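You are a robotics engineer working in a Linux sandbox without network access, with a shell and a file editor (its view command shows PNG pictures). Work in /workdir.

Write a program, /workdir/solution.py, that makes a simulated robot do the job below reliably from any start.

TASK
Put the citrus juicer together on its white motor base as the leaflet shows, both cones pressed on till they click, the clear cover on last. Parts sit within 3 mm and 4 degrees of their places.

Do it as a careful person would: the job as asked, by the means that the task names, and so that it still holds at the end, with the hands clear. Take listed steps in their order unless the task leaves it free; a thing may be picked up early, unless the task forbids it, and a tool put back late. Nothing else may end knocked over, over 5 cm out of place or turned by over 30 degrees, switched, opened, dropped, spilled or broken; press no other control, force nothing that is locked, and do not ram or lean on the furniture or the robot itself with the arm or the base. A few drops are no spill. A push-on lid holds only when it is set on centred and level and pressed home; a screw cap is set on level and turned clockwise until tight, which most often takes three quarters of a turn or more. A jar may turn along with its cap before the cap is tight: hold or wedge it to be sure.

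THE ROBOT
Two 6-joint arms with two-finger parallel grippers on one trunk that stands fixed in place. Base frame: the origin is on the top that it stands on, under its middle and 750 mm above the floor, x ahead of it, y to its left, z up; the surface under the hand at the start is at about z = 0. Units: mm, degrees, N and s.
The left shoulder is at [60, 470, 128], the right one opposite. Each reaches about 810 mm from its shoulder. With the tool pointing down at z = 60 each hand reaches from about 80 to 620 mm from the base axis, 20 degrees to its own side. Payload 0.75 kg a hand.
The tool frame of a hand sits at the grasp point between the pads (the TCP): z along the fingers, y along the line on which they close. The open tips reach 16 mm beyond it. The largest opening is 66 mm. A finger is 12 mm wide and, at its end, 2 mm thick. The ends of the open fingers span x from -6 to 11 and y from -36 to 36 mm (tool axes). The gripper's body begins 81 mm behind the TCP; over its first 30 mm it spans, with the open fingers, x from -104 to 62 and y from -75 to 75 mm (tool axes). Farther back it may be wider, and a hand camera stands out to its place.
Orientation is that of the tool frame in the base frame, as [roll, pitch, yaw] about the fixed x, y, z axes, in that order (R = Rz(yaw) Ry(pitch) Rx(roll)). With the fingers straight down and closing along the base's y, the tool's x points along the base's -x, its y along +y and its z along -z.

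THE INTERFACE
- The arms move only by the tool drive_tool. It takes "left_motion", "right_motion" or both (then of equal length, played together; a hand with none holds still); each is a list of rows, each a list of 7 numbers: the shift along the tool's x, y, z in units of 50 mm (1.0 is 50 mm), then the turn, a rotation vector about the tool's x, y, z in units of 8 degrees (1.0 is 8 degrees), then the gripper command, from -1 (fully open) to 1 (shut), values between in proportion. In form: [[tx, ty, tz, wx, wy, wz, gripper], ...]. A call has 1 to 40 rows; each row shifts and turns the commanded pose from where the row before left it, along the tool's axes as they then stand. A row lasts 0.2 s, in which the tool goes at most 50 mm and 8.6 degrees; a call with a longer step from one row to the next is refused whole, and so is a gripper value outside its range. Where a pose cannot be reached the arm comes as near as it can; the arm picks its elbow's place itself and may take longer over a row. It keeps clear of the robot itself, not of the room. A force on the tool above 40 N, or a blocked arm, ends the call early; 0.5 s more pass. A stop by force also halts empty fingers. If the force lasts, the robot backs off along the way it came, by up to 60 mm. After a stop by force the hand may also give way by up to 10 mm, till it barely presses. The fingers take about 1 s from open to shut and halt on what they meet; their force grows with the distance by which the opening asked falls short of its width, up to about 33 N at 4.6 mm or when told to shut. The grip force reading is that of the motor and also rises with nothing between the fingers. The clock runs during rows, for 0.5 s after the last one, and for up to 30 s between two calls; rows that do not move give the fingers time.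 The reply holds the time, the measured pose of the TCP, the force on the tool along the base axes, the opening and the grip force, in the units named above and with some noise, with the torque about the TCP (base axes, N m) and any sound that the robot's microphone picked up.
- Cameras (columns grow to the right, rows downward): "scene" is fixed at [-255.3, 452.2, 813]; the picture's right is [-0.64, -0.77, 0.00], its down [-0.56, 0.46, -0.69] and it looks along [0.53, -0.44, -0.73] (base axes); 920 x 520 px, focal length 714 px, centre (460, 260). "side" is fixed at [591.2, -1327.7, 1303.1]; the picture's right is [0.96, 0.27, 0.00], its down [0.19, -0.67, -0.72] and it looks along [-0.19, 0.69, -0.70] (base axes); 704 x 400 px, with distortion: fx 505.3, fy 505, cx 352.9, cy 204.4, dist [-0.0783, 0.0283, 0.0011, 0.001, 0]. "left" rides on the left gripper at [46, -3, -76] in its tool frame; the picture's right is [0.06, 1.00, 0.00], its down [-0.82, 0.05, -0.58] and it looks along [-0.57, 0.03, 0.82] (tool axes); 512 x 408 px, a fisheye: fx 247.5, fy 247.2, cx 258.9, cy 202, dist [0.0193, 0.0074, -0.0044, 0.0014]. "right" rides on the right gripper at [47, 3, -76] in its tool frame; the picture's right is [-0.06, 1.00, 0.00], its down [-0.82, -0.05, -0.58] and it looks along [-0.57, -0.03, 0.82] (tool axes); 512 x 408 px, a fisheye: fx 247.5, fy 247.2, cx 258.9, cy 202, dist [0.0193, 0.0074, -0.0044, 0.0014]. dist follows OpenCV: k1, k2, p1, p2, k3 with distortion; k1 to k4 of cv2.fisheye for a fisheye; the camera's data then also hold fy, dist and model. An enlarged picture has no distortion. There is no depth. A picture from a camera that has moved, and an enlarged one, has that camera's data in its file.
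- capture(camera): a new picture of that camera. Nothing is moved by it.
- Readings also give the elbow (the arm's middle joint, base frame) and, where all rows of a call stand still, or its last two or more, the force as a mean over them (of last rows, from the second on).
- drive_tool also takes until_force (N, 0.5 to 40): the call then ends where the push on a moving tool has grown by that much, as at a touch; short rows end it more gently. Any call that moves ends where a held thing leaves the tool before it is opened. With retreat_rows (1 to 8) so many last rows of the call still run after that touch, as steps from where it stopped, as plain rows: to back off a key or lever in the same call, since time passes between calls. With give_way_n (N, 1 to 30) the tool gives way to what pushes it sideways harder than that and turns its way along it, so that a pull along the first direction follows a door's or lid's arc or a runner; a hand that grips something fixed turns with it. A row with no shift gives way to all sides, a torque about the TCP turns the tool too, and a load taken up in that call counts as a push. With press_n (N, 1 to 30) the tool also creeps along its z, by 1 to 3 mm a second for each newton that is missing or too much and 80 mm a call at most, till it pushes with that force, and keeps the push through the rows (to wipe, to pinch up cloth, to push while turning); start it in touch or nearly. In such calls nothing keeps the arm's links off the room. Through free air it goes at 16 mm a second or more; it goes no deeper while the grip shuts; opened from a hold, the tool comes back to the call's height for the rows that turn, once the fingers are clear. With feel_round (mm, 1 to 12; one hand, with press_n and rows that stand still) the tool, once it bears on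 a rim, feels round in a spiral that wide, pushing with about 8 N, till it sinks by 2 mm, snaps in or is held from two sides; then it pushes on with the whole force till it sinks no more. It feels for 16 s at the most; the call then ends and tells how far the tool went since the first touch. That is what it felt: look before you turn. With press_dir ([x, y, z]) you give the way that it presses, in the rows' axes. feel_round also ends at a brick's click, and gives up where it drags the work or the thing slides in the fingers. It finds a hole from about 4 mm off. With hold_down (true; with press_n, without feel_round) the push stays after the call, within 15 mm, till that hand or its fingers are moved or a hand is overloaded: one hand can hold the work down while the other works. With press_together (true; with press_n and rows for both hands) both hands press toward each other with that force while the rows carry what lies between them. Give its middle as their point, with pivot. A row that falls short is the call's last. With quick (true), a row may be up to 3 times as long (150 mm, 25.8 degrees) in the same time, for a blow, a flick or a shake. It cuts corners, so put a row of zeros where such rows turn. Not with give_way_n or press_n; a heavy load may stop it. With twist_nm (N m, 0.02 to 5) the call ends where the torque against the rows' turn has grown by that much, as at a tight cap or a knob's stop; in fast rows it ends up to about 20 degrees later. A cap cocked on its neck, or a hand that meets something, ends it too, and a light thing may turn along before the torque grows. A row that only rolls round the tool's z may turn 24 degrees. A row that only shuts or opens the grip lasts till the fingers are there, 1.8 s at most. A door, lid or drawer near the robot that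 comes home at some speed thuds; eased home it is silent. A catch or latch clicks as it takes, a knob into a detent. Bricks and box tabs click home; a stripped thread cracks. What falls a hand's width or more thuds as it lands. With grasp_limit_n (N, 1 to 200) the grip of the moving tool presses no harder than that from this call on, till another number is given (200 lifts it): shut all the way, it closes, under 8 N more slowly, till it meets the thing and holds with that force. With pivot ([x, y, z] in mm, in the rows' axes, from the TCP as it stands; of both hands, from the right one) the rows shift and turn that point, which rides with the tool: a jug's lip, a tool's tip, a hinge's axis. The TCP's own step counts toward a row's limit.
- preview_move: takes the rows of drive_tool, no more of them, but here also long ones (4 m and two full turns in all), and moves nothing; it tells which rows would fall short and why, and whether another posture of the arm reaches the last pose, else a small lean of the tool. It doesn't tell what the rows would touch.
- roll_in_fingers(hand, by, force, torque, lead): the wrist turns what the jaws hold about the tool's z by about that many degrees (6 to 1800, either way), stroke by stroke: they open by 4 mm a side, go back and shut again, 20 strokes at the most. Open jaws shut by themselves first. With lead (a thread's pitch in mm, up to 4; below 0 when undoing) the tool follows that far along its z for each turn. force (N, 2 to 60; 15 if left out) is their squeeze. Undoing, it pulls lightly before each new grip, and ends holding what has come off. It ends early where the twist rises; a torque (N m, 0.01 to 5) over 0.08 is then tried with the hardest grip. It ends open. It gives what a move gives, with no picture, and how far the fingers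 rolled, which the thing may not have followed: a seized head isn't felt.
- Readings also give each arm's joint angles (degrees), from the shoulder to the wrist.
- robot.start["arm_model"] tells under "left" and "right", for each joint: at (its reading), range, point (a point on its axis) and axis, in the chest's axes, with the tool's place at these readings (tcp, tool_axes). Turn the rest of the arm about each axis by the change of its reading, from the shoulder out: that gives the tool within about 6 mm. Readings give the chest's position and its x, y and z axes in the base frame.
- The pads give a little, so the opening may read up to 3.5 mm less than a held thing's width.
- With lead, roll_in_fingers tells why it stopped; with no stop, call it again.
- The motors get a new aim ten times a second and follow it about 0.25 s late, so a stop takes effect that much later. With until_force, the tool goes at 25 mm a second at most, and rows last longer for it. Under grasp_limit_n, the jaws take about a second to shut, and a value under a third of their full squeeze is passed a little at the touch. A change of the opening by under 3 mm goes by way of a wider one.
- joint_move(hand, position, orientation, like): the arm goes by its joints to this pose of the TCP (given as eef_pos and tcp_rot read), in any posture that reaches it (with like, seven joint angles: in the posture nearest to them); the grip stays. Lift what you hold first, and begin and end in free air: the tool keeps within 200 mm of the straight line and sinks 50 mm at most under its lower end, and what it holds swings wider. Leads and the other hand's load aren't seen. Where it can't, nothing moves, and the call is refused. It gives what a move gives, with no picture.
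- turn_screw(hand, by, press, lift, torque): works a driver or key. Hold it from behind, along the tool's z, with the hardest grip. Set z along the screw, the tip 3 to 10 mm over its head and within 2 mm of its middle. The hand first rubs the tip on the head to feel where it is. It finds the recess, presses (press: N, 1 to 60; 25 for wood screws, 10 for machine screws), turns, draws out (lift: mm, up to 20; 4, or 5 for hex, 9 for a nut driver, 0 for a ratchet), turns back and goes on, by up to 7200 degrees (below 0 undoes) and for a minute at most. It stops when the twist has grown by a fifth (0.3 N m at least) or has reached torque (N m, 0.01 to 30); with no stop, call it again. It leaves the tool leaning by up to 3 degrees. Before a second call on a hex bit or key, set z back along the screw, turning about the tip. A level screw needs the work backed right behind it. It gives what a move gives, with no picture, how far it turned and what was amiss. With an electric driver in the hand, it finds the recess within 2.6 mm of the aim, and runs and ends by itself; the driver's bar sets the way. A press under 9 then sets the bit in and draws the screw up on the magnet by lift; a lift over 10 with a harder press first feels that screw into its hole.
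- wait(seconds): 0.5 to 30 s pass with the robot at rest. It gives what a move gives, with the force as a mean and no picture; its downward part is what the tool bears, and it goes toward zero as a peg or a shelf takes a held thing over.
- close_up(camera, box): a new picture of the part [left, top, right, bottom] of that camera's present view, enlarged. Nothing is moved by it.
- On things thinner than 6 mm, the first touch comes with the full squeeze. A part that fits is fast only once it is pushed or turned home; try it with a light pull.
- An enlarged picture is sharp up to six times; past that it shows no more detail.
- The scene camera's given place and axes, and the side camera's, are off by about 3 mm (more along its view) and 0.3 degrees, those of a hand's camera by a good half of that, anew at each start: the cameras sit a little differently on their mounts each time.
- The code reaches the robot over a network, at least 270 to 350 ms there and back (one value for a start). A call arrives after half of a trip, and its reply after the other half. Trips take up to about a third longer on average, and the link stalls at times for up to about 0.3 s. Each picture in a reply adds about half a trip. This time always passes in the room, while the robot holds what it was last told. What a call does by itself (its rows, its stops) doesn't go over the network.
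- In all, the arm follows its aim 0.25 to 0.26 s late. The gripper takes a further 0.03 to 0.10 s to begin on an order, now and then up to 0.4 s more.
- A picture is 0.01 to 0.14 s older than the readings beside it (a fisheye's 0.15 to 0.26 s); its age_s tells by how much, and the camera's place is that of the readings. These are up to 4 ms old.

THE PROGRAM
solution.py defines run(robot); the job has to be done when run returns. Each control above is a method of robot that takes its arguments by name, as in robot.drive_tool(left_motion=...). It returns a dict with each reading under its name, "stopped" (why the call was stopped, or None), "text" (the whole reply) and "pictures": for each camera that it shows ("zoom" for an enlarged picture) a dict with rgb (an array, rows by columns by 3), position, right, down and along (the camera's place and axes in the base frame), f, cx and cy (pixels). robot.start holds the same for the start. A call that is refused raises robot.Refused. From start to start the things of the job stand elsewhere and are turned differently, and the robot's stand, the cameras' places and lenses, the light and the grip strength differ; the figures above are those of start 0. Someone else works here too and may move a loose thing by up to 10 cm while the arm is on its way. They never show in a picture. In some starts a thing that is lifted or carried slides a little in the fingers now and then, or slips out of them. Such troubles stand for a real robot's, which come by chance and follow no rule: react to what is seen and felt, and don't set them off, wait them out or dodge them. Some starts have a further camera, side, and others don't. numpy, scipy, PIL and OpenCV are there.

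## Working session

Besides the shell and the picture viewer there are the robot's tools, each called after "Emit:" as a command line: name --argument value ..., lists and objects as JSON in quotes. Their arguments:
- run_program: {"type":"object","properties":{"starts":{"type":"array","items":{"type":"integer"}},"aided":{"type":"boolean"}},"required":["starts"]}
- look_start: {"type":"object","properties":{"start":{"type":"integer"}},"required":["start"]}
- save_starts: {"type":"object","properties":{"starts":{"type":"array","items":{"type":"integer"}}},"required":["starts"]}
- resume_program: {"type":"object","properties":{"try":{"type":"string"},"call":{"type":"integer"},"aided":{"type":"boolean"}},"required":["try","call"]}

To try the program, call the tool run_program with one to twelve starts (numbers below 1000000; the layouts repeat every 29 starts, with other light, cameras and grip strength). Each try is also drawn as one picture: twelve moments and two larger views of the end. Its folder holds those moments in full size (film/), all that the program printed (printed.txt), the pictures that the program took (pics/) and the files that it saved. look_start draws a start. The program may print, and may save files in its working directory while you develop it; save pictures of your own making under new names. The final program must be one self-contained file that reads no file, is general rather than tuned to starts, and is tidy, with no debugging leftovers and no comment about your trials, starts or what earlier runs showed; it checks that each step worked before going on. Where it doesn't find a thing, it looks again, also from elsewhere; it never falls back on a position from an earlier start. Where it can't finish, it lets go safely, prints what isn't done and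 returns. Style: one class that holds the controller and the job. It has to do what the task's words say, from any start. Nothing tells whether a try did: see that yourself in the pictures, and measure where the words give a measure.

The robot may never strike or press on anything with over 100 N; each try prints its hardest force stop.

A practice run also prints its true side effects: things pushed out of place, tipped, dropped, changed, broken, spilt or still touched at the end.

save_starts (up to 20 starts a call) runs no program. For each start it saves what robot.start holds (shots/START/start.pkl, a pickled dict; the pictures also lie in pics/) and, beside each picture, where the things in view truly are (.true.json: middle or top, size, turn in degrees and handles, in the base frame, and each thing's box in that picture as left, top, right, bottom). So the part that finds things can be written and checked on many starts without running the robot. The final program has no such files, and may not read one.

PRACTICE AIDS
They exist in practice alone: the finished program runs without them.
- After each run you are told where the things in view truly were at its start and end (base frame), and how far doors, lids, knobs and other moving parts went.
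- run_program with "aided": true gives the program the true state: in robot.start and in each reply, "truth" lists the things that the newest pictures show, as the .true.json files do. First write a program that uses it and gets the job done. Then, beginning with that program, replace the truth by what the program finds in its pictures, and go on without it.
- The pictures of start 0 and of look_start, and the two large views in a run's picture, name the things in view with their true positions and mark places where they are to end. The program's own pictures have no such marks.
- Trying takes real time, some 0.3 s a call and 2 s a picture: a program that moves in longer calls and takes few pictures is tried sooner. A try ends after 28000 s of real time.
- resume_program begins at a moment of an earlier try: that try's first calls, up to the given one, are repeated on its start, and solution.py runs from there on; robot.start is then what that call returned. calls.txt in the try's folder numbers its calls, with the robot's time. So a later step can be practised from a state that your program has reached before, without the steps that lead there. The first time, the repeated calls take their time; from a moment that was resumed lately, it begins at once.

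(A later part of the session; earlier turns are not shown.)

Emit:
run_program --starts '[0]'

```text
start 0: the program ran to its end; ended at 25 s after 26 calls; force stops 0; side effects: none; picture: runs/004_start0/film.png
truly, at the start (base frame, mm): juicer motor base middle [212.0, -51.0, 29.0], turned -91.0 degrees; drive spindle middle [356.0, -89.0, 48.0], turned 125.0 degrees; juicer jug middle [172.0, 145.0, 30.0], turned 172.0 degrees; pulp strainer middle [152.0, -261.0, 11.0], turned 89.0 degrees; pulp sweep middle [441.0, 241.0, 8.0], turned -65.0 degrees; juicer cover middle [413.0, -415.0, 40.0], turned 104.0 degrees; small juicing cone middle [285.0, -167.0, 17.0], turned -94.0 degrees; large juicing cone middle [342.0, 26.0, 24.0], turned 93.0 degrees; leaflet middle [512.0, -50.0, 133.0], turned -92.0 degrees; pepper mill knob middle [298.0, 390.0, 9.0], turned 90.0 degrees; mill spring middle [218.0, 370.0, 8.0], turned 90.0 degrees; pepper mill foot middle [213.0, 443.0, 10.0], turned 90.0 degrees; pepper grinder ring middle [313.0, 465.0, 7.0], turned 90.0 degrees; pepper mill body middle [233.0, 530.0, 44.0], turned 90.0 degrees; pepper mill head middle [333.0, 553.0, 17.0], turned -90.0 degrees
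truly, at the end (base frame, mm): juicer motor base middle [212.0, -51.0, 29.0], turned -91.0 degrees; drive spindle middle [356.0, -89.0, 48.0], turned 125.0 degrees; juicer jug middle [172.0, 145.0, 30.0], turned 172.0 degrees; pulp strainer middle [152.0, -261.0, 11.0], turned 89.0 degrees; pulp sweep middle [441.0, 241.0, 8.0], turned -65.0 degrees; juicer cover middle [413.0, -415.0, 40.0], turned 104.0 degrees; small juicing cone middle [285.0, -167.0, 17.0], turned -94.0 degrees; large juicing cone middle [342.0, 26.0, 24.0], turned 93.0 degrees; leaflet middle [512.0, -50.0, 133.0], turned -92.0 degrees; pepper mill knob middle [298.0, 390.0, 9.0], turned 90.0 degrees; mill spring middle [218.0, 370.0, 8.0], turned 90.0 degrees; pepper mill foot middle [213.0, 443.0, 10.0], turned 90.0 degrees; pepper grinder ring middle [313.0, 465.0, 7.0], turned 90.0 degrees; pepper mill body middle [233.0, 530.0, 44.0], turned 90.0 degrees; pepper mill head middle [333.0, 553.0, 17.0], turned -90.0 degrees
] [-178.4, -0.6, 180.0] [-1.4, -1.7, -3.2] 65.8 0.0 None []
cap real 1.5 cpu 0.7 None None None None None None None ['right']
taken
dict_keys(['stopped', 'text', 'taken', 'pictures'])
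zoom real 1.6 cpu 0.7 None None None None None None None ['zoom']
1.39 times; it has an f, cx and cy of its own
{'position': array([ 190.5, -104.3,  300.2]), 'right': array([ 0.0574,  0.998 , -0.0285]), 'down': array([ 0.8223, -0.0311,  0.5682]), 'along': array([ 0.5661, -0.0561, -0.8224]), 'f': 344.4, 'cx': 258.0, 'cy': 456.9, 'age_s': 0.209} (512, 512, 3)
zoom real 1.4 cpu 0.8 None None None None None None None ['zoom']
1.24 times; it has an f, cx and cy of its own
{'position': array([ 190.6, -104.3,  300.4]), 'right': array([ 0.0575,  0.998 , -0.0281]), 'down': array([ 0.8222, -0.0314,  0.5683]), 'along': array([ 0.5663, -0.0558, -0.8223]), 'f': 305.9, 'cx': 655.8, 'cy': 655.8, 'age_s': 0.208} (512, 512, 3)
prev real 0.5 cpu 0.8 None None None None None None None []
right hand would fall short: row 1 (row 1: the arm is stretched; short by 271.0 mm and 0.0 degrees; no clear posture reaches the last pose from here) dict_keys(['stopped', 'text', 'right hand would fall short', 'pictures'])
prev real 0.4 cpu 0.8 None None None None None None None []
right hand would fall short: row 1 (row 1: joint 6 at its end (1 is at the shoulder); short by 2.0 mm and 48.0 degrees; another posture of the arm reaches the last pose) dict_keys(['stopped', 'text', 'right hand would fall short', 'pictures'])
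shut real 1.0 cpu 0.8 22.6 [237.3, -109.7, 226.2] [-178.5, -0.5, 180.0] [0.1, -1.3, -2.8] 0.1 25.3 None []
half real 1.4 cpu 0.8 24.0 [237.3, -109.6, 226.6] [-178.6, -0.5, -180.0] [0.6, 0.4, -1.0] 33.0 0.1 None []
jm real 0.8 cpu 0.8 25.2 [250.8, -146.4, 217.8] [-178.3, -0.9, 180.0] [2.8, 5.1, 1.7] 33.0 0.1 None []
clock: 25.2
left_eef_pos: [309.5, 172.7, 232.1]
left_tcp_rot: [179.3, -0.4, 179.9]
left_contact_force: [0.5, -0.1, -1.2]
left_wrist_torque: [-0.02, 0.0, -0.01]
left_opening: 65.8
left_gripper_force: 0.0
left_joint angles: [50.1, 6.1, 0.0, 81.6, -0.1, 93.1, 49.9]
left_elbow: [117.9, 401.9, 420.6]
right_eef_pos: [250.8, -146.4, 217.8]
right_tcp_rot: [-178.3, -0.9, 180.0]
right_contact_force: [2.8, 5.1, 1.7]
right_wrist_torque: [-0.12, -0.01, -0.02]
right_opening: 33.0
right_gripper_force: 0.1
right_joint angles: [59.5, 4.4, 0.0, 86.5, -0.1, 91.0, 59.4]
right_elbow: [100.4, -399.1, 424.5]
chest position: [0.0, 0.0, 127.9]
chest axes: [[1.0, 0.0, 0.0], [0.0, 1.0, 0.0], [0.0, 0.0, 1.0]]
```

```bash
cd /workdir; d=$(ls -d runs/* | tail -1); cat $d/printed.txt | cut -c1-600; ls $d/pics | wc -l; ls $d/pics | head -30
```

```text
/workdir/runs/004_start0 True 3.13.15 (main, Aug  5 2026, 12:25:43) [GCC 15.3.0]
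still real 0.7 cpu 0.7 1.1 [337.4, -107.1, 230.4] [-179.6, -0.3, -179.9] [1.5, 1.6, 1.1] 65.8 0.1 None []
clock: 1.1
left_eef_pos: [309.7, 172.9, 231.8]
left_tcp_rot: [179.3, -0.4, -180.0]
left_contact_force: [-0.3, 0.5, -1.7]
left_mean force: [-0.81, 0.87, -0.83]
left_wrist_torque: [-0.08, -0.05, -0.01]
left_opening: 65.8
left_gripper_force: 0.2
left_joint angles: [50.0, 6.1, 0.0, 81.7, -0.1, 93.0, 49.9]
left_elbow: [118.0, 401.5, 420.5]
right_eef_pos: [337.4, -107.1, 230.4]
right_tcp_rot: [-179.6, -0.3, -179.9]
right_contact_force: [1.5, 1.6, 1.1]
right_mean force: [1.3, 1.85, 1.5]
right_wrist_torque: [0.0, 0.02, 0.0]
right_opening: 65.8
right_gripper_force: 0.1
right_joint angles: [52.6, 20.7, 0.0, 61.2, 0.0, 98.7, 52.5]
right_elbow: [158.5, -342.3, 387.6]
right joints allow a turn about the tool's z of: [120.0, -220.0]
chest position: [0.0, 0.0, 127.9]
chest axes: [[1.0, 0.0, 0.0], [0.0, 1.0, 0.0], [0.0, 0.0, 1.0]]
dict_keys(['stopped', 'text', 'clock', 'left_eef_pos', 'left_tcp_rot', 'left_contact_force', 'left_mean force', 'left_wrist_torque', 'left_opening', 'left_gripper_force', 'left_joint angles', 'left_elbow', 'right_eef_pos', 'right_tcp_rot', 'right_contact_force', 'right_mean force', 'right_wrist_torque', 'right_opening', 'right_gripper_force', 'right_joint angles', 'right_elbow', "right joints allow a turn about the tool's z of", 'chest position', 'chest axes', 'pictures'])
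still real 0.7 cpu 0.7 2.3 [337.4, -107.1, 230.4] [-179.6, -0.3, -179.9] [0.6, 1.0, 1.0] 65.8 0.0 None []
x-100 real 1.3 cpu 0.7 3.9 [238.5, -106.5, 225.9] [-178.8, -0.4, -179.9] [2.8, 5.5, 3.3] 65.8 0.1 None []
wait real 1.0 cpu 0.7 5.2 [237.7, -106.5, 225.8] [-178.7, -0.4, -179.9] [3.1, 5.2, 2.5] 65.8 0.0 None []
y2 real 1.2 cpu 0.7 6.1 [236.7, -106.5, 225.8] [-178.8, -0.4, -179.9] [0.8, 0.7, -1.1] 65.8 0.0 None []
y2 real 0.6 cpu 0.7 7.1 [235.9, -105.2, 227.2] [-179.0, -0.3, -179.9] [-1.3, -2.5, -3.0] 65.8 0.1 None []
y2 real 0.6 cpu 0.7 8.1 [236.2, -103.3, 231.4] [-179.5, 0.0, -179.9] [-1.5, -3.6, -1.8] 65.8 0.0 None []
y-2 real 0.6 cpu 0.7 9.1 [236.0, -103.1, 231.7] [-179.6, 0.0, -179.9] [0.2, 2.7, 2.1] 65.8 0.0 None []
y-2 real 0.8 cpu 0.7 10.1 [235.9, -103.5, 231.0] [-179.4, -0.1, -179.9] [1.4, 3.0, 2.4] 65.8 0.1 None []
y-2 real 0.9 cpu 0.7 11.1 [236.6, -104.8, 228.9] [-179.2, -0.2, -179.9] [1.4, 4.7, 3.0] 65.8 0.0 None []
y-2 real 1.3 cpu 0.7 12.1 [236.6, -106.8, 225.1] [-178.8, -0.4, -179.9] [2.7, 5.4, 1.4] 65.8 0.0 None []
z2 real 0.7 cpu 0.7 13.0 [236.6, -106.8, 223.6] [-178.8, -0.4, -179.9] [1.7, 5.0, 1.9] 65.8 0.0 None []
z2 real 0.6 cpu 0.7 14.0 [237.0, -106.6, 221.1] [-178.8, -0.4, -179.9] [2.1, 4.6, 1.7] 65.8 0.0 None []
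z2 real 0.7 cpu 0.7 15.0 [237.0, -106.8, 219.6] [-178.8, -0.4, -179.9] [2.0, 6.2, 2.4] 65.8 0.1 None []
z-2 real 0.7 cpu 0.7 16.0 [237.0, -106.9, 219.6] [-178.9, -0.3, -179.9] [1.1, 4.7, 1.1] 65.8 0.1 None []
z-2 real 0.6 cpu 0.7 17.0 [236.6, -108.3, 220.0] [-178.5, -0.5, -179.9] [0.1, -1.0, -3.5] 65.8 0.2 None []
z-2 real 1.2 cpu 0.7 17.9 [236.0, -109.5, 222.0] [-178.3, -0.6, -179.9] [-0.6, -0.5, -2.6] 65.8 0.1 None []
z-2 real 0.6 cpu 0.7 18.9 [237.1, -109.6, 224.7] [-178.4, -0.6, 180.0] [-1.4, -1.7, -3.2] 65.8 0.0 None []
cap real 1.5 cpu 0.7 None None None None None None None ['right']
taken
dict_keys(['stopped', 'text', 'taken', 'pictures'])
zoom real 1.6 cpu 0.7 None None None None None None None ['zoom']
1.39 times; it has an f, cx and cy of its own
{'position': array([ 190.5, -104.3,  300.2]), 'right': array([ 0.0574,  0.998 , -0.0285]), 'down': array([ 0.8223, -0.0311,  0.5682]), 'along': array([ 0.5661, -0.0561, -0.8224]), 'f': 344.4, 'cx': 258.0, 'cy': 456.9, 'age_s': 0.209} (512, 512, 3)
zoom real 1.4 cpu 0.8 None None None None None None None ['zoom']
1.24 times; it has an f, cx and cy of its own
{'position': array([ 190.6, -104.3,  300.4]), 'right': array([ 0.0575,  0.998 , -0.0281]), 'down': array([ 0.8222, -0.0314,  0.5683]), 'along': array([ 0.5663, -0.0558, -0.8223]), 'f': 305.9, 'cx': 655.8, 'cy': 655.8, 'age_s': 0.208} (512, 512, 3)
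prev real 0.5 cpu 0.8 None None None None None None None []
right hand would fall short: row 1 (row 1: the arm is stretched; short by 271.0 mm and 0.0 degrees; no clear posture reaches the last pose from here) dict_keys(['stopped', 'text', 'right hand would fall short', 'pictures'])
prev real 0.4 cpu 0.8 None None None None None None None []
right hand would fall short: row 1 (row 1: joint 6 at its end (1 is at the shoulder); short by 2.0 mm and 48.0 degrees; another posture of the arm reaches the last pose) dict_keys(['stopped', 'text', 'right hand would fall short', 'pictures'])
shut real 1.0 cpu 0.8 22.6 [237.3, -109.7, 226.2] [-178.5, -0.5, 180.0] [0.1, -1.3, -2.8] 0.1 25.3 None []
half real 1.4 cpu 0.8 24.0 [237.3, -109.6, 226.6] [-178.6, -0.5, -180.0] [0.6, 0.4, -1.0] 33.0 0.1 None []
jm real 0.8 cpu 0.8 25.2 [250.8, -146.4, 217.8] [-178.3, -0.9, 180.0] [2.8, 5.1, 1.7] 33.0 0.1 None []
clock: 25.2
left_eef_pos: [309.5, 172.7, 232.1]
left_tcp_rot: [179.3, -0.4, 179.9]
left_contact_force: [0.5, -0.1, -1.2]
left_wrist_torque: [-0.02, 0.0, -0.01]
left_opening: 65.8
left_gripper_force: 0.0
left_joint angles: [50.1, 6.1, 0.0, 81.6, -0.1, 93.1, 49.9]
left_elbow: [117.9, 401.9, 420.6]
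right_eef_pos: [250.8, -146.4, 217.8]
right_tcp_rot: [-178.3, -0.9, 180.0]
right_contact_force: [2.8, 5.1, 1.7]
right_wrist_torque: [-0.12, -0.01, -0.02]
right_opening: 33.0
right_gripper_force: 0.1
right_joint angles: [59.5, 4.4, 0.0, 86.5, -0.1, 91.0, 59.4]
right_elbow: [100.4, -399.1, 424.5]
chest position: [0.0, 0.0, 127.9]
chest axes: [[1.0, 0.0, 0.0], [0.0, 1.0, 0.0], [0.0, 0.0, 1.0]]
14
000_left.json
000_left.png
000_right.json
000_right.png
000_scene.json
000_scene.png
000_side.json
000_side.png
022_right.json
022_right.png
023_zoom.json
023_zoom.png
024_zoom.json
024_zoom.png
```

```bash
mkdir -p /workdir/dev; cd /workdir; cat > dev/kin.py <<'EOF'
import numpy as np
from scipy.spatial.transform import Rotation as Rot
J6=[0,1,3,4,5,6]
def rotv(v): return Rot.from_rotvec(v).as_matrix()
def logR(R): return Rot.from_matrix(R).as_rotvec()
def rpy(a): return Rot.from_euler('xyz',a,degrees=True).as_matrix()
def torpy(R): return Rot.from_matrix(R).as_euler('xyz',degrees=True)
def T(R,p):
    M=np.eye(4); M[:3,:3]=R; M[:3,3]=p; return M
def inv(M): return T(M[:3,:3].T,-M[:3,:3].T@M[:3,3])
def down(yaw):  # yaw=0: tool x along -x
    return rpy([180,0,180+yaw])
class Arm:
    def __init__(s,start,h):
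        m=start['arm_model'][h]
        c=np.array(start['chest position'])
        s.at=np.radians(np.array(m['at'])[J6])
        s.pt=np.array(m['point'])[J6]+c
        s.ax=np.array(m['axis'])[J6]; s.ax/=np.linalg.norm(s.ax,axis=1)[:,None]
        s.rng=np.radians(np.array(m['range'])[J6])
        u,_,vt=np.linalg.svd(np.array(m['tool_axes']).T)
        s.T0=T(u@vt,np.array(m['tcp'])+c)
    def fk(s,q,jac=False):
        M=np.eye(4); P=[];A=[]
        for i in range(6):
            P.append(M[:3,:3]@s.pt[i]+M[:3,3]);A.append(M[:3,:3]@s.ax[i])
            R=rotv(s.ax[i]*(q[i]-s.at[i]))
            M=M@T(R,s.pt[i]-R@s.pt[i])
        M=M@s.T0
        if not jac: return M
        P=np.array(P);A=np.array(A)
        return M,np.vstack([np.cross(A,M[:3,3]-P).T,A.T]),P,A
    def ik(s,G,q):
        q=np.array(q,float)
        for _ in range(40):
            M,J,_,_=s.fk(q,True)
            e=np.r_[G[:3,3]-M[:3,3],200*logR(G[:3,:3]@M[:3,:3].T)]
            if np.abs(e).max()<1e-3: break
            J=J.copy();J[3:]*=200
            d=np.linalg.solve(J.T@J+1.0*np.eye(6),J.T@e)
            q+=d*min(1,0.4/np.abs(d).max())
        return q
def pose(r,h): return T(rpy(r[h+'_tcp_rot']),r[h+'_eef_pos'])
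def joints(r,h): return np.radians(np.array(r[h+'_joint angles'])[J6])
def rows_to(A,B,g,step=30,ang=6,n=None):
    D=inv(A)@B
    w=logR(D[:3,:3])
    if n is None: n=int(max(1,np.ceil(np.linalg.norm(D[:3,3])/step),np.ceil(np.degrees(np.linalg.norm(w))/ang)))
    out=[];C=A
    for k in range(1,n+1):
        N=A@T(rotv(w*k/n),D[:3,3]*k/n)
        d=inv(C)@N
        out.append([*map(float,d[:3,3]/50),*map(float,np.degrees(logR(d[:3,:3]))/8),float(g)]);C=N
    return out
EOF
cat > solution.py <<'EOF'
import sys, pickle; sys.path.insert(0,'/workdir/dev')
from kin import *
def run(robot):
    rng=np.random.default_rng(1)
    log=[]
    def keep(tag,h,C,r):
        log.append((tag,h,C.copy(),{k:v for k,v in r.items() if k not in('pictures','text')}))
    for h,sy in (('right',-1),('left',1)):
        arm=Arm(robot.start,h)
        C=T(down(0),[250,sy*200,230])
        r=robot.joint_move(hand=h,position=list(C[:3,3]),orientation=list(torpy(C[:3,:3]))); keep('jm',h,C,r)
        for k in range(10):
            p=[rng.uniform(170,300),sy*(rng.uniform(20,330) if h=='left' else rng.uniform(-40,330)),rng.uniform(160,260)]
            G=T(down(rng.uniform(-20,60)*-sy),p)
            r=robot.drive_tool(**{h+'_motion':rows_to(C,G,-1)}); C=G; keep('big',h,C,r)
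            r=robot.wait(seconds=1); keep('wait',h,C,r)
            q=arm.ik(C,joints(r,h))
            for j in range(5):
                q=q+np.radians(rng.normal(size=6)*np.array([.5,.5,.8,1,1,1]))
                G=arm.fk(q)
                r=robot.drive_tool(**{h+'_motion':rows_to(C,G,-1,n=2)+[[0,0,0,0,0,0,-1]]*2}); C=G; keep('small',h,C,r)
        G=T(down(0),[300,sy*350,260]); r=robot.drive_tool(**{h+'_motion':rows_to(C,G,-1)}); C=G; keep('big',h,C,r)
    pickle.dump(({k:v for k,v in robot.start.items() if k!='pictures'},log),open('log.pkl','wb'))
EOF
```

```text
(no output)
```

Emit:
run_program --starts '[0,18]'

```text
start 0: the program ran to its end; ended at 246 s after 144 calls; force stops 0; side effects: none; picture: runs/005_start0/film.png
truly, at the start (base frame, mm): juicer motor base middle [212.0, -51.0, 29.0], turned -91.0 degrees; drive spindle middle [356.0, -89.0, 48.0], turned 125.0 degrees; juicer jug middle [172.0, 145.0, 30.0], turned 172.0 degrees; pulp strainer middle [152.0, -261.0, 11.0], turned 89.0 degrees; pulp sweep middle [441.0, 241.0, 8.0], turned -65.0 degrees; juicer cover middle [413.0, -415.0, 40.0], turned 104.0 degrees; small juicing cone middle [285.0, -167.0, 17.0], turned -94.0 degrees; large juicing cone middle [342.0, 26.0, 24.0], turned 93.0 degrees; leaflet middle [512.0, -50.0, 133.0], turned -92.0 degrees; pepper mill knob middle [298.0, 390.0, 9.0], turned 90.0 degrees; mill spring middle [218.0, 370.0, 8.0], turned 90.0 degrees; pepper mill foot middle [213.0, 443.0, 10.0], turned 90.0 degrees; pepper grinder ring middle [313.0, 465.0, 7.0], turned 90.0 degrees; pepper mill body middle [233.0, 530.0, 44.0], turned 90.0 degrees; pepper mill head middle [333.0, 553.0, 17.0], turned -90.0 degrees
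truly, at the end (base frame, mm): juicer motor base middle [212.0, -51.0, 29.0], turned -91.0 degrees; drive spindle middle [356.0, -89.0, 48.0], turned 125.0 degrees; juicer jug middle [172.0, 145.0, 30.0], turned 172.0 degrees; pulp strainer middle [152.0, -261.0, 11.0], turned 89.0 degrees; pulp sweep middle [441.0, 241.0, 8.0], turned -65.0 degrees; juicer cover middle [413.0, -415.0, 40.0], turned 104.0 degrees; small juicing cone middle [285.0, -167.0, 17.0], turned -94.0 degrees; large juicing cone middle [342.0, 26.0, 24.0], turned 93.0 degrees; pepper mill knob middle [298.0, 390.0, 9.0], turned 90.0 degrees; mill spring middle [218.0, 370.0, 8.0], turned 90.0 degrees; pepper grinder ring middle [313.0, 465.0, 7.0], turned 90.0 degrees; pepper mill foot middle [213.0, 443.0, 10.0], turned 90.0 degrees; pepper mill body middle [233.0, 530.0, 44.0], turned 90.0 degrees; pepper mill head middle [333.0, 553.0, 17.0], turned -90.0 degrees; pepper grinder shaft middle [348.0, 645.0, 69.0], turned -90.0 degrees; leaflet middle [512.0, -50.0, 133.0], turned -92.0 degrees

start 18: the program ran to its end; ended at 250 s after 144 calls; force stops 0; side effects: none; picture: runs/005_start18/film.png
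truly, at the start (base frame, mm): juicer motor base middle [241.0, -1.0, 29.0], turned -3.0 degrees; drive spindle middle [354.0, -28.0, 48.0], turned 88.0 degrees; juicer jug middle [270.0, 165.0, 30.0], turned -179.0 degrees; pulp strainer middle [223.0, -197.0, 11.0], turned 100.0 degrees; pulp sweep middle [320.0, 328.0, 8.0], turned 94.0 degrees; juicer cover middle [266.0, -393.0, 40.0], turned 52.0 degrees; small juicing cone middle [371.0, -127.0, 17.0], turned 68.0 degrees; large juicing cone middle [406.0, 108.0, 24.0], turned 90.0 degrees; leaflet middle [580.0, 20.0, 133.0], turned -99.0 degrees; mill spring middle [268.0, 420.0, 8.0], turned 90.0 degrees; pepper mill knob middle [348.0, 440.0, 9.0], turned 90.0 degrees; pepper mill foot middle [263.0, 493.0, 10.0], turned 90.0 degrees; pepper grinder ring middle [363.0, 515.0, 7.0], turned 90.0 degrees; pepper mill body middle [283.0, 580.0, 44.0], turned 90.0 degrees; pepper mill head middle [383.0, 603.0, 17.0], turned -90.0 degrees
truly, at the end (base frame, mm): juicer motor base middle [241.0, -1.0, 29.0], turned -3.0 degrees; drive spindle middle [354.0, -28.0, 48.0], turned 88.0 degrees; juicer jug middle [270.0, 165.0, 30.0], turned -179.0 degrees; pulp strainer middle [223.0, -197.0, 11.0], turned 100.0 degrees; pulp sweep middle [320.0, 328.0, 8.0], turned 94.0 degrees; juicer cover middle [266.0, -393.0, 40.0], turned 52.0 degrees; small juicing cone middle [371.0, -127.0, 17.0], turned 68.0 degrees; large juicing cone middle [406.0, 108.0, 24.0], turned 90.0 degrees; mill spring middle [268.0, 420.0, 8.0], turned 90.0 degrees; pepper mill knob middle [348.0, 440.0, 9.0], turned 90.0 degrees; pepper mill foot middle [263.0, 493.0, 10.0], turned 90.0 degrees; pepper grinder ring middle [363.0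, 515.0, 7.0], turned 90.0 degrees; pepper mill body middle [283.0, 580.0, 44.0], turned 90.0 degrees; pepper mill head middle [383.0, 603.0, 17.0], turned -90.0 degrees; spinach cannelloni middle [212.0, -672.0, 22.0], turned -91.0 degrees; pepper grinder shaft middle [398.0, 695.0, 69.0], turned -90.0 degrees
```

```bash
cd /workdir; cat > dev/an1.py <<'EOF'
import sys,pickle; sys.path.insert(0,'/workdir/dev')
from kin import *
np.set_printoptions(precision=2,suppress=True,linewidth=200)
st,log=pickle.load(open(sys.argv[1],'rb'))
arms={h:Arm(st,h) for h in ('left','right')}
prev=None
for tag,h,C,r in log[:45]:
    a=arms[h]; q=joints(r,h); qc=a.ik(C,q); M,J,_,_=a.fk(q,True); P=pose(r,h); q2=a.ik(P,q)
    J=J.copy(); J[:3]/=1000
    tau=J.T@np.r_[r[h+'_contact_force'],r[h+'_wrist_torque']]
    print(tag[:3],h[0],'dq',np.degrees(q-prev) if prev is not None else '','c-q',np.degrees(qc-q),'tau',tau,'fk',M[:3,3]-P[:3,3])
    prev=q
EOF
python3 dev/an1.py runs/005_start0/log.pkl
```

```text
jm r dq  c-q [ 0.05 -1.76  0.25  0.04 -0.16  0.  ] tau [ 0.04 -0.31 -1.65  0.07 -0.85 -0.03] fk [ 0.18  0.09 -0.39]
big r dq [-12.8 -17.3  26.6  -0.1  -9.9 -68.5] c-q [-0.11 -1.02  0.11  0.09 -0.14 -0.35] tau [ 0.09 -0.25 -1.53  0.09 -0.68  0.01] fk [-0.06  0.39 -0.03]
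wai r dq [-0.1 -0.1  0.2  0.  -0.1 -0.1] c-q [-0.01 -0.92 -0.09  0.09 -0.04 -0.25] tau [ 0.05 -0.29 -1.53  0.01 -0.58  0.  ] fk [-0.26 -0.04 -0.24]
sma r dq [ 0.4  0.   0.   0.5 -0.1 -0.2] c-q [ 0.04 -0.7  -0.52  0.17  0.42  0.24] tau [-0.08  0.07 -0.14 -0.15 -0.24 -0.06] fk [-0.16 -0.21 -0.14]
sma r dq [ 0.1  0.  -0.2 -0.1  0.   1.1] c-q [-0.05 -0.43 -0.9   0.11 -0.06 -0.26] tau [-0.02  0.34  0.63 -0.01  0.26  0.  ] fk [-0.24 -0.15 -0.23]
sma r dq [ 0.1  0.  -0.5 -0.2 -0.1 -0.2] c-q [-0.13 -0.57 -1.03  0.05  0.05 -0.33] tau [-0.03  0.62  1.15 -0.02  0.37  0.  ] fk [ 0.05  0.3  -0.18]
sma r dq [ 0.3  0.  -2.2 -1.6 -0.1 -1. ] c-q [ 0.22 -0.07 -1.   -0.24 -0.03  0.24] tau [-0.    0.42  1.09  0.03  0.45 -0.01] fk [-0.39  0.06  0.08]
sma r dq [ 0.3  0.1  0.6 -1.3 -0.2  2. ] c-q [ 0.03 -0.06  0.09 -0.05 -0.2   0.29] tau [-0.18 -0.38 -0.51 -0.18  0.08 -0.02] fk [-0.   -0.1  -0.04]
big r dq [  21.7   69.9 -103.2    2.7   35.6   58.9] c-q [ 0.36  1.77 -4.54  0.14  2.1   1.58] tau [ 0.09  0.44  0.8   0.    1.   -0.02] fk [ 0.1  -0.18  0.44]
wai r dq [ 0.   0.4 -0.7  0.   0.3  0. ] c-q [ 0.36  1.51 -4.12  0.14  1.94  1.58] tau [ 0.13 -0.04  0.45  0.05  0.81  0.  ] fk [ 0.18 -0.31  0.22]
sma r dq [ 0.1 -5.9 15.3 -0.4 -8.3 -0.4] c-q [  0.34   7.35 -20.17  -0.15  10.06   1.03] tau [ 0.17 -1.1  -2.38  0.04 -2.31 -0.  ] fk [ 0.38 -0.27 -0.53]
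sma r dq [ 0.  -0.1  0.1 -0.6  0.1  0.7] c-q [  0.29   7.51 -20.27  -0.05  10.56   1.23] tau [-0.15 -0.41 -1.77 -0.04 -2.05 -0.02] fk [ 0.52 -0.12 -0.16]
sma r dq [ 0.  -0.3  0.5 -0.4  1.3 -0.5] c-q [  0.45   7.48 -20.33  -0.15  10.21   0.65] tau [-0.15  0.58  0.1  -0.05 -0.33  0.  ] fk [ 0.49 -0.21 -0.1 ]
sma r dq [ 0.5 -0.1 -0.8 -0.3  0.1 -0.1] c-q [  0.41   7.23 -19.85  -0.16   9.83   1.04] tau [ 0.13 -0.11 -1.46  0.   -1.78  0.01] fk [ 0.25 -0.14  0.26]
sma r dq [-0.2 -0.7  0.7 -0.3 -0.2  1. ] c-q [  0.12   7.49 -20.62  -0.33  10.38   0.8 ] tau [ 0.36 -0.32 -1.1   0.11 -1.22 -0.02] fk [-0.12  0.16  0.07]
big r dq [ -2.9  -8.3  16.5   2.   -8.2 -37.7] c-q [ 0.32  0.77 -6.13  0.11  3.01  1.19] tau [-0.06 -0.88 -2.35 -0.08 -1.84 -0.02] fk [-0.04  0.11  0.33]
wai r dq [0.  0.  0.1 0.  0.  0. ] c-q [ 0.32  0.77 -6.23  0.11  3.01  1.19] tau [ 0.37 -0.1  -1.6   0.09 -1.53 -0.01] fk [-0.17  0.06 -0.28]
sma r dq [-0.3 -0.1 -0.1  0.7  0.1 -1.2] c-q [ 0.21  1.25 -5.93  0.3   2.56  0.91] tau [-0.3   0.88  0.61 -0.14  0.13  0.  ] fk [-0.23  0.51  0.13]
sma r dq [-0.2  0.   0.2  0.5 -1.6 -1.7] c-q [ 0.36  1.03 -5.51 -0.    2.53  1.41] tau [ 0.12 -0.86 -1.91  0.04 -1.4   0.01] fk [-0.14  0.12 -0.02]
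sma r dq [ 0.2  0.   0.3  0.  -0.2  0.2] c-q [ 0.6   1.37 -6.32 -0.    3.18  1.68] tau [-0.04 -0.08 -1.42 -0.03 -1.34 -0.01] fk [ 0.41 -0.08 -0.07]
sma r dq [ 0.4  0.   0.  -0.3  1.4 -1.9] c-q [ 0.64  1.49 -6.4   0.04  2.83  1.33] tau [ 0.06  0.25  0.1   0.04 -0.03  0.01] fk [ 0.12 -0.05 -0.54]
sma r dq [ 0.1 -0.1 -0.9  0.1 -0.4  0.5] c-q [ 0.47  1.61 -6.64  0.27  2.58  1.69] tau [-0.12  1.17  1.53 -0.11  0.94 -0.02] fk [ 0.18 -0.21  0.18]
big r dq [-16.6 -46.4  63.7  -0.8 -17.   15.5] c-q [ 1.65 -0.76 -0.85 -0.08  0.26  2.81] tau [ 0.04 -0.03 -1.42  0.04 -0.88  0.02] fk [-0.05  0.03 -0.17]
wai r dq [-0.2 -0.2  0.2  0.   0.   0. ] c-q [ 1.85 -0.56 -1.05 -0.08  0.26  2.81] tau [-0.2  -0.11 -1.53 -0.16 -0.92  0.  ] fk [ 0.12  0.07 -0.  ]
sma r dq [-0.2 -0.9  1.6 -0.3 -0.8  0.2] c-q [ 1.61 -0.42 -1.25  0.11  0.37  2.75] tau [-0.09 -0.21 -1.71 -0.03 -0.82 -0.  ] fk [ 0.11 -0.05  0.09]
sma r dq [-0.3  0.   0.1  0.1 -0.6  0.1] c-q [ 1.82  0.01 -1.32  0.02  0.26  3.12] tau [ 0.17  0.03 -0.72  0.07 -0.33 -0.01] fk [-0.04 -0.05 -0.16]
sma r dq [-0.6  0.   1.4 -1.2 -3.   0.7] c-q [ 1.9   0.34 -1.5  -0.3   0.79  3.04] tau [-0.2  -0.34 -0.73 -0.1  -0.13  0.03] fk [-0.2  -0.16 -0.51]
sma r dq [ 1.4  0.  -0.2  0.2 -0.5  0. ] c-q [ 1.77 -0.16 -2.3   0.09  0.45  2.53] tau [-0.05  0.6   0.82 -0.01  0.26 -0.01] fk [ 0.11  0.15 -0.35]
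sma r dq [-0.3  0.  -0.1  0.7 -0.3 -0.9] c-q [ 1.9   0.1  -2.52 -0.33  0.57  2.59] tau [-0.09  0.74  1.1  -0.07  0.33 -0.01] fk [-0.    0.13 -0.13]
big r dq [  0.8   9.7 -15.2   0.5   7.8  37.9] c-q [ 1.5   1.16 -2.77 -0.06  1.23  2.59] tau [ 0.37  0.21  1.53  0.22  0.83 -0.02] fk [ 0.26 -0.04 -0.41]
wai r dq [ 0.   0.1 -0.2  0.   0.1  0.2] c-q [ 1.5   1.06 -2.57 -0.06  1.13  2.39] tau [-0.09  0.39  1.43 -0.04  0.63 -0.02] fk [ 0.16 -0.12 -0.05]
sma r dq [-0.3  0.8 -0.1  0.   0.6 -0.3] c-q [ 1.26  0.99 -2.51 -0.11  1.05  2.26] tau [-0.05  0.12  1.25  0.01  0.65  0.03] fk [ 0.16  0.09 -0.28]
sma r dq [-0.1  0.2 -0.1 -1.2  0.7 -0.4] c-q [ 1.24  1.   -2.18 -0.07  1.18  2.07] tau [ 0.06 -0.28  0.59  0.11  0.46  0.02] fk [-0.04  0.41 -0.11]
sma r dq [-0.5  0.  -0.1  1.5 -0.6 -0.1] c-q [ 1.22  0.55 -2.4   0.06  0.6   2.33] tau [-0.17  0.17  1.16 -0.11  0.78  0.  ] fk [-0.07  0.29  0.29]
sma r dq [-1.1  0.   0.1  0.  -0.9  0. ] c-q [ 1.25  0.55 -1.78 -0.18  0.87  2.57] tau [ 0.05 -0.38 -0.67 -0.03 -0.12 -0.02] fk [-0.34  0.17 -0.3 ]
sma r dq [ 0.2  0.   1.5  0.  -0.5  0.2] c-q [ 1.4   0.88 -1.7   0.03  0.78  2.24] tau [-0.21 -0.47 -0.63 -0.08 -0.03 -0.  ] fk [-0.03  0.28  0.19]
big r dq [ 20.8   9.4 -13.9  -0.1   3.   24.2] c-q [ 1.1   1.94 -4.05 -0.25  1.63  2.21] tau [ 0.06  0.2   1.74  0.01  1.07 -0.02] fk [ 0.43 -0.28  0.11]
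wai r dq [ 0.2  0.2 -0.3  0.   0.1  0.1] c-q [ 0.9   1.74 -3.75 -0.25  1.53  2.11] tau [-0.26  0.31  1.5  -0.11  0.82 -0.01] fk [ 0.02  0.24 -0.39]
sma r dq [-0.4  0.8 -0.9 -1.5  1.   1.9] c-q [ 0.46  1.35 -3.31  0.08  1.16  1.53] tau [0.1  0.46 1.35 0.12 0.72 0.04] fk [ 0.15  0.59 -0.11]
sma r dq [ 0.   0.  -0.3  2.8  0.6 -0.9] c-q [ 0.71  1.43 -3.76  0.15  1.44  1.29] tau [ 0.    0.53  1.36 -0.03  0.62  0.01] fk [ 0.08 -0.11 -0.18]
sma r dq [-0.3  0.  -1.1  0.3 -0.4  0.6] c-q [ 0.62  1.48 -3.9   0.02  1.39  1.92] tau [-0.13  0.43  1.09 -0.14  0.65 -0.05] fk [ 0.21  0.24 -0.08]
sma r dq [ 0.3  0.  -0.1 -1.4  1.2  0.4] c-q [ 0.8   0.12 -3.77 -0.2   1.29  1.68] tau [-0.01  0.84  0.37  0.   -0.16 -0.02] fk [-0.15 -0.13 -0.3 ]
sma r dq [ 0.4 -0.2  0.5  1.8 -0.8  0.4] c-q [ 0.68 -0.21 -2.8   0.02  1.03  1.66] tau [-0.15 -0.15 -1.7  -0.09 -1.07 -0.04] fk [-0.08  0.   -0.32]
big r dq [ -3.   13.2  -9.1  -2.1  -3.9 -80.7] c-q [ 0.37  1.85 -4.77 -0.19  1.97  1.2 ] tau [-0.2   0.53  2.   -0.06  1.42  0.02] fk [-0.11  0.13 -0.7 ]
wai r dq [ 0.   0.  -0.2  0.   0.   0. ] c-q [ 0.37  1.85 -4.57 -0.19  1.97  1.2 ] tau [-0.2   0.44  1.82 -0.05  1.31 -0.01] fk [-0.24  0.45  0.03]
```

```bash
cd /workdir; cat > dev/vis.py <<'EOF'
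import numpy as np, cv2, json
from PIL import Image
from kin import *
class View:
    def __init__(s,p):
        s.rgb=p['rgb']; s.f=p['f']; s.fy=p.get('fy',p['f']); s.cx=p['cx']; s.cy=p['cy']
        s.model=p.get('model'); s.dist=np.array(p.get('dist',[]),float)
        u,_,vt=np.linalg.svd(np.array([p['right'],p['down'],p['along']]).T)
        s.T=T(u@vt,p['position']); s.h,s.w=s.rgb.shape[:2]
    def pc(s,c):
        c=np.asarray(c,float); x,y,z=c[...,0],c[...,1],c[...,2]
        if s.model=='fisheye':
            r=np.hypot(x,y)+1e-9; t=np.arctan2(r,z); t2=t*t; k=s.dist
            d=t*(1+t2*(k[0]+t2*(k[1]+t2*(k[2]+t2*k[3]))))/r; a,b=x*d,y*d
        else:
            z=np.maximum(z,1e-3); a,b=x/z,y/z
            if s.model=='radial':
                k1,k2,p1,p2,k3=s.dist; r2=a*a+b*b; g=1+r2*(k1+r2*(k2+r2*k3))
                a,b=a*g+2*p1*a*b+p2*(r2+2*a*a),b*g+p1*(r2+2*b*b)+2*p2*a*b
        return np.stack([s.f*a+s.cx,s.fy*b+s.cy],-1)
    def proj(s,P): return s.pc((np.asarray(P,float)-s.T[:3,3])@s.T[:3,:3])
    def rayc(s,uv):
        uv=np.asarray(uv,float); a=(uv[...,0]-s.cx)/s.f; b=(uv[...,1]-s.cy)/s.fy
        if s.model=='fisheye':
            d=np.hypot(a,b)+1e-9; t=d.copy(); k=s.dist
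            for _ in range(8): t2=t*t; t=d/(1+t2*(k[0]+t2*(k[1]+t2*(k[2]+t2*k[3]))))
            return np.stack([np.sin(t)*a/d,np.sin(t)*b/d,np.cos(t)],-1)
        if s.model=='radial':
            k1,k2,p1,p2,k3=s.dist; a0,b0=a,b
            for _ in range(8):
                r2=a*a+b*b; g=1+r2*(k1+r2*(k2+r2*k3))
                a,b=(a0-2*p1*a*b-p2*(r2+2*a*a))/g,(b0-p1*(r2+2*b*b)-2*p2*a*b)/g
        v=np.stack([a,b,np.ones_like(a)],-1); return v/np.linalg.norm(v,axis=-1,keepdims=True)
    def ray(s,uv): return s.rayc(uv)@s.T[:3,:3].T
    def plane(s,uv,z):
        d=s.ray(uv); return s.T[:3,3]+d*((z-s.T[2,3])/d[...,2])[...,None]
def load(path):
    p=json.load(open(path+'.json')); p['rgb']=np.array(Image.open(path+'.png').convert('RGB')); return View(p)
def montage(ims,cols,out,scale=1):
    ims=[np.array(i) for i in ims]; h=max(i.shape[0] for i in ims); w=max(i.shape[1] for i in ims)
    W=np.zeros((h*((len(ims)+cols-1)//cols),w*cols,3),np.uint8)
    for j,i in enumerate(ims): W[(j//cols)*h:(j//cols)*h+i.shape[0],(j%cols)*w:(j%cols)*w+i.shape[1]]=i
    if scale!=1: W=cv2.resize(W,None,fx=scale,fy=scale,interpolation=cv2.INTER_AREA if scale<1 else cv2.INTER_CUBIC)
    Image.fromarray(W).save(out)
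EOF
cat > dev/ctl.py <<'EOF'
from kin import *
from vis import *
import pickle
class Ctl:
    def __init__(s,robot):
        s.robot=robot; s.arm={h:Arm(robot.start,h) for h in('left','right')}; s.r=robot.start
        s.C={h:pose(s.r,h) for h in s.arm}; s.g={h:-1 for h in s.arm}; s.log=[]; s.n=0
    def keep(s,tag,h):
        s.log.append((tag,h,s.C[h].copy(),{k:v for k,v in s.r.items() if k not in('pictures',)}))
    def sync(s,h):
        P=pose(s.r,h)
        s.r=s.robot.joint_move(hand=h,position=list(P[:3,3]),orientation=list(torpy(P[:3,:3]))); s.C[h]=P; s.keep('jm',h)
    def go(s,h,G,hold=2,tag='go',**k):
        q=s.arm[h].ik(G,joints(s.r,h))
        assert np.linalg.norm(s.arm[h].fk(q)[:3,3]-G[:3,3])<.1 and q[2]>np.radians(10), ('reach',np.degrees(q))
        rows=rows_to(s.C[h],G,s.g[h],**k)+[[0,0,0,0,0,0,s.g[h]]]*hold
        while rows:
            s.r=s.robot.drive_tool(**{h+'_motion':rows[:40]}); rows=rows[40:]
        s.C[h]=G; s.keep(tag,h)
        if s.r['stopped']: print('stopped',s.r['stopped'])
    def grip(s,h,g,**k):
        s.g[h]=g; s.r=s.robot.drive_tool(**{h+'_motion':[[0,0,0,0,0,0,g]]*3},**k); s.keep('grip',h)
    def pic(s,cam,box=None,tag=''):
        r=s.robot.close_up(camera=cam,box=[float(b) for b in box]) if box is not None else s.robot.capture(camera=cam)
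        p=r['pictures']['zoom' if box is not None else cam]
        s.log.append(('pic',cam,tag,p)); return View(p)
    def save(s): pickle.dump(({k:v for k,v in s.robot.start.items()},s.log),open('log.pkl','wb'))
    def tool(s,h,p,lean=0,roll=0):
        sh=s.arm[h].pt[1]; az=np.degrees(np.arctan2(p[1]-sh[1],p[0]-sh[0]))
        return T(rpy([0,0,az])@rpy([0,-lean,0])@down(roll),p)
EOF
cat > solution.py <<'EOF'
import sys, pickle; sys.path.insert(0,'/workdir/dev')
from ctl import *
def run(robot):
    c=Ctl(robot); tr={t['name']:t for t in robot.start['truth']}
    c.sync('left'); c.sync('right')
    c.go('left',c.tool('left',[250,330,230])); c.go('right',c.tool('right',[250,-330,230]))
    sc=View(robot.start['pictures']['scene'])
    names=['juicer motor base','drive spindle','juicer jug','pulp strainer','pulp sweep','small juicing cone','large juicing cone','juicer cover']
    for n in names:
        p=np.array(tr[n]['centre']); h='left' if p[1]>60 else 'right'; sh=c.arm[h].pt[1]
        u=p-sh; u[2]=0; u/=np.linalg.norm(u)
        top=tr[n]['size'][2]; big=tr[n]['size'][0]>100
        hand=None
        for back,lean,z in ((0,10,top+(70 if big else 35)),(60 if big else 30,20,top+(70 if big else 35))):
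            G=c.tool(h,np.r_[p[:2]-u[:2]*back,z],lean)
            if hand is None:
                U=G.copy(); U[2,3]=190; c.go(h,U,hold=0)
            c.go(h,G); hand=c.pic(h,tag=n)
            R=max(tr[n]['size'])/2*1.25
            d=np.linalg.norm(p-hand.T[:3,3]); uv=hand.proj(p); w=min(hand.f*np.arctan(R/d)*1.15,150)
            c.pic(h,[max(uv[0]-w,0),max(uv[1]-w,0),min(uv[0]+w,512),min(uv[1]+w,408)],tag=n)
        U=G.copy(); U[2,3]=190; c.go(h,U,hold=0)
    c.save()
EOF
```

```text
(no output)
```

Emit:
run_program --starts '[18]' --aided true

```text
start 18: the program ran to its end; ended at 82 s after 68 calls; force stops 0; side effects: none; picture: runs/006_start18/film.png
truly, at the start (base frame, mm): juicer motor base middle [241.0, -1.0, 29.0], turned -3.0 degrees; drive spindle middle [354.0, -28.0, 48.0], turned 88.0 degrees; juicer jug middle [270.0, 165.0, 30.0], turned -179.0 degrees; pulp strainer middle [223.0, -197.0, 11.0], turned 100.0 degrees; pulp sweep middle [320.0, 328.0, 8.0], turned 94.0 degrees; juicer cover middle [266.0, -393.0, 40.0], turned 52.0 degrees; small juicing cone middle [371.0, -127.0, 17.0], turned 68.0 degrees; large juicing cone middle [406.0, 108.0, 24.0], turned 90.0 degrees; leaflet middle [580.0, 20.0, 133.0], turned -99.0 degrees; mill spring middle [268.0, 420.0, 8.0], turned 90.0 degrees; pepper mill knob middle [348.0, 440.0, 9.0], turned 90.0 degrees; pepper mill foot middle [263.0, 493.0, 10.0], turned 90.0 degrees; pepper grinder ring middle [363.0, 515.0, 7.0], turned 90.0 degrees; pepper mill body middle [283.0, 580.0, 44.0], turned 90.0 degrees; pepper mill head middle [383.0, 603.0, 17.0], turned -90.0 degrees
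truly, at the end (base frame, mm): juicer motor base middle [241.0, -1.0, 29.0], turned -3.0 degrees; drive spindle middle [354.0, -28.0, 48.0], turned 88.0 degrees; juicer jug middle [270.0, 165.0, 30.0], turned -179.0 degrees; pulp strainer middle [223.0, -197.0, 11.0], turned 100.0 degrees; pulp sweep middle [320.0, 328.0, 8.0], turned 94.0 degrees; juicer cover middle [266.0, -393.0, 40.0], turned 52.0 degrees; small juicing cone middle [371.0, -127.0, 17.0], turned 68.0 degrees; large juicing cone middle [406.0, 108.0, 24.0], turned 90.0 degrees; leaflet middle [580.0, 20.0, 133.0], turned -99.0 degrees; spinach cannelloni middle [212.0, -672.0, 22.0], turned -91.0 degrees; plain cannelloni middle [74.0, -672.0, 22.0], turned -88.0 degrees; pepper mill knob middle [348.0, 440.0, 9.0], turned 90.0 degrees; spinach cannelloni middle [212.0, -734.0, 22.0], turned -88.0 degrees; pasta board middle [143.0, -734.0, 5.0], turned -90.0 degrees; plain cannelloni middle [74.0, -734.0, 22.0], turned -89.0 degrees; pepper mill foot middle [263.0, 493.0, 10.0], turned 90.0 degrees
```

```bash
cd /workdir; cat > dev/show.py <<'EOF'
import sys,pickle; sys.path.insert(0,'/workdir/dev')
from vis import *
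st,log=pickle.load(open(sys.argv[1]+'/log.pkl','rb'))
P=[l for l in log if l[0]=='pic']
idx=eval(sys.argv[2]); 
montage([P[i][3]['rgb'] for i in idx],int(sys.argv[3]),'/workdir/pics/a.png',float(sys.argv[4]) if len(sys.argv)>4 else 1)
for i in idx: print(i,P[i][1],P[i][2],P[i][3]['rgb'].shape,P[i][3]['f'])
EOF
python3 dev/show.py runs/006_start18 "range(0,12)" 4 0.9; cp pics/a.png pics/b.png;  python3 dev/show.py runs/006_start18 "[13,15,17,19,21,23,25,27,28,29,30,31]" 4 0.9
```

```text
0 right juicer motor base (408, 512, 3) 247.5
1 right juicer motor base (512, 512, 3) 336.6
2 right juicer motor base (408, 512, 3) 247.5
3 right juicer motor base (512, 512, 3) 410.8
4 right drive spindle (408, 512, 3) 247.5
5 right drive spindle (512, 512, 3) 439.4
6 right drive spindle (408, 512, 3) 247.5
7 right drive spindle (512, 512, 3) 473.9
8 left juicer jug (408, 512, 3) 247.5
9 left juicer jug (512, 512, 3) 286.7
10 left juicer jug (408, 512, 3) 247.5
11 left juicer jug (512, 512, 3) 336.4
13 right pulp strainer (512, 512, 3) 308.7
15 right pulp strainer (512, 512, 3) 403.0
17 left pulp sweep (512, 512, 3) 381.9
19 left pulp sweep (512, 512, 3) 483.2
21 right small juicing cone (512, 512, 3) 885.8
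23 right small juicing cone (512, 512, 3) 1019.1
25 left large juicing cone (512, 512, 3) 710.2
27 left large juicing cone (512, 512, 3) 801.6
28 right juicer cover (408, 512, 3) 247.5
29 right juicer cover (512, 512, 3) 384.8
30 right juicer cover (408, 512, 3) 247.5
31 right juicer cover (512, 512, 3) 463.2
```

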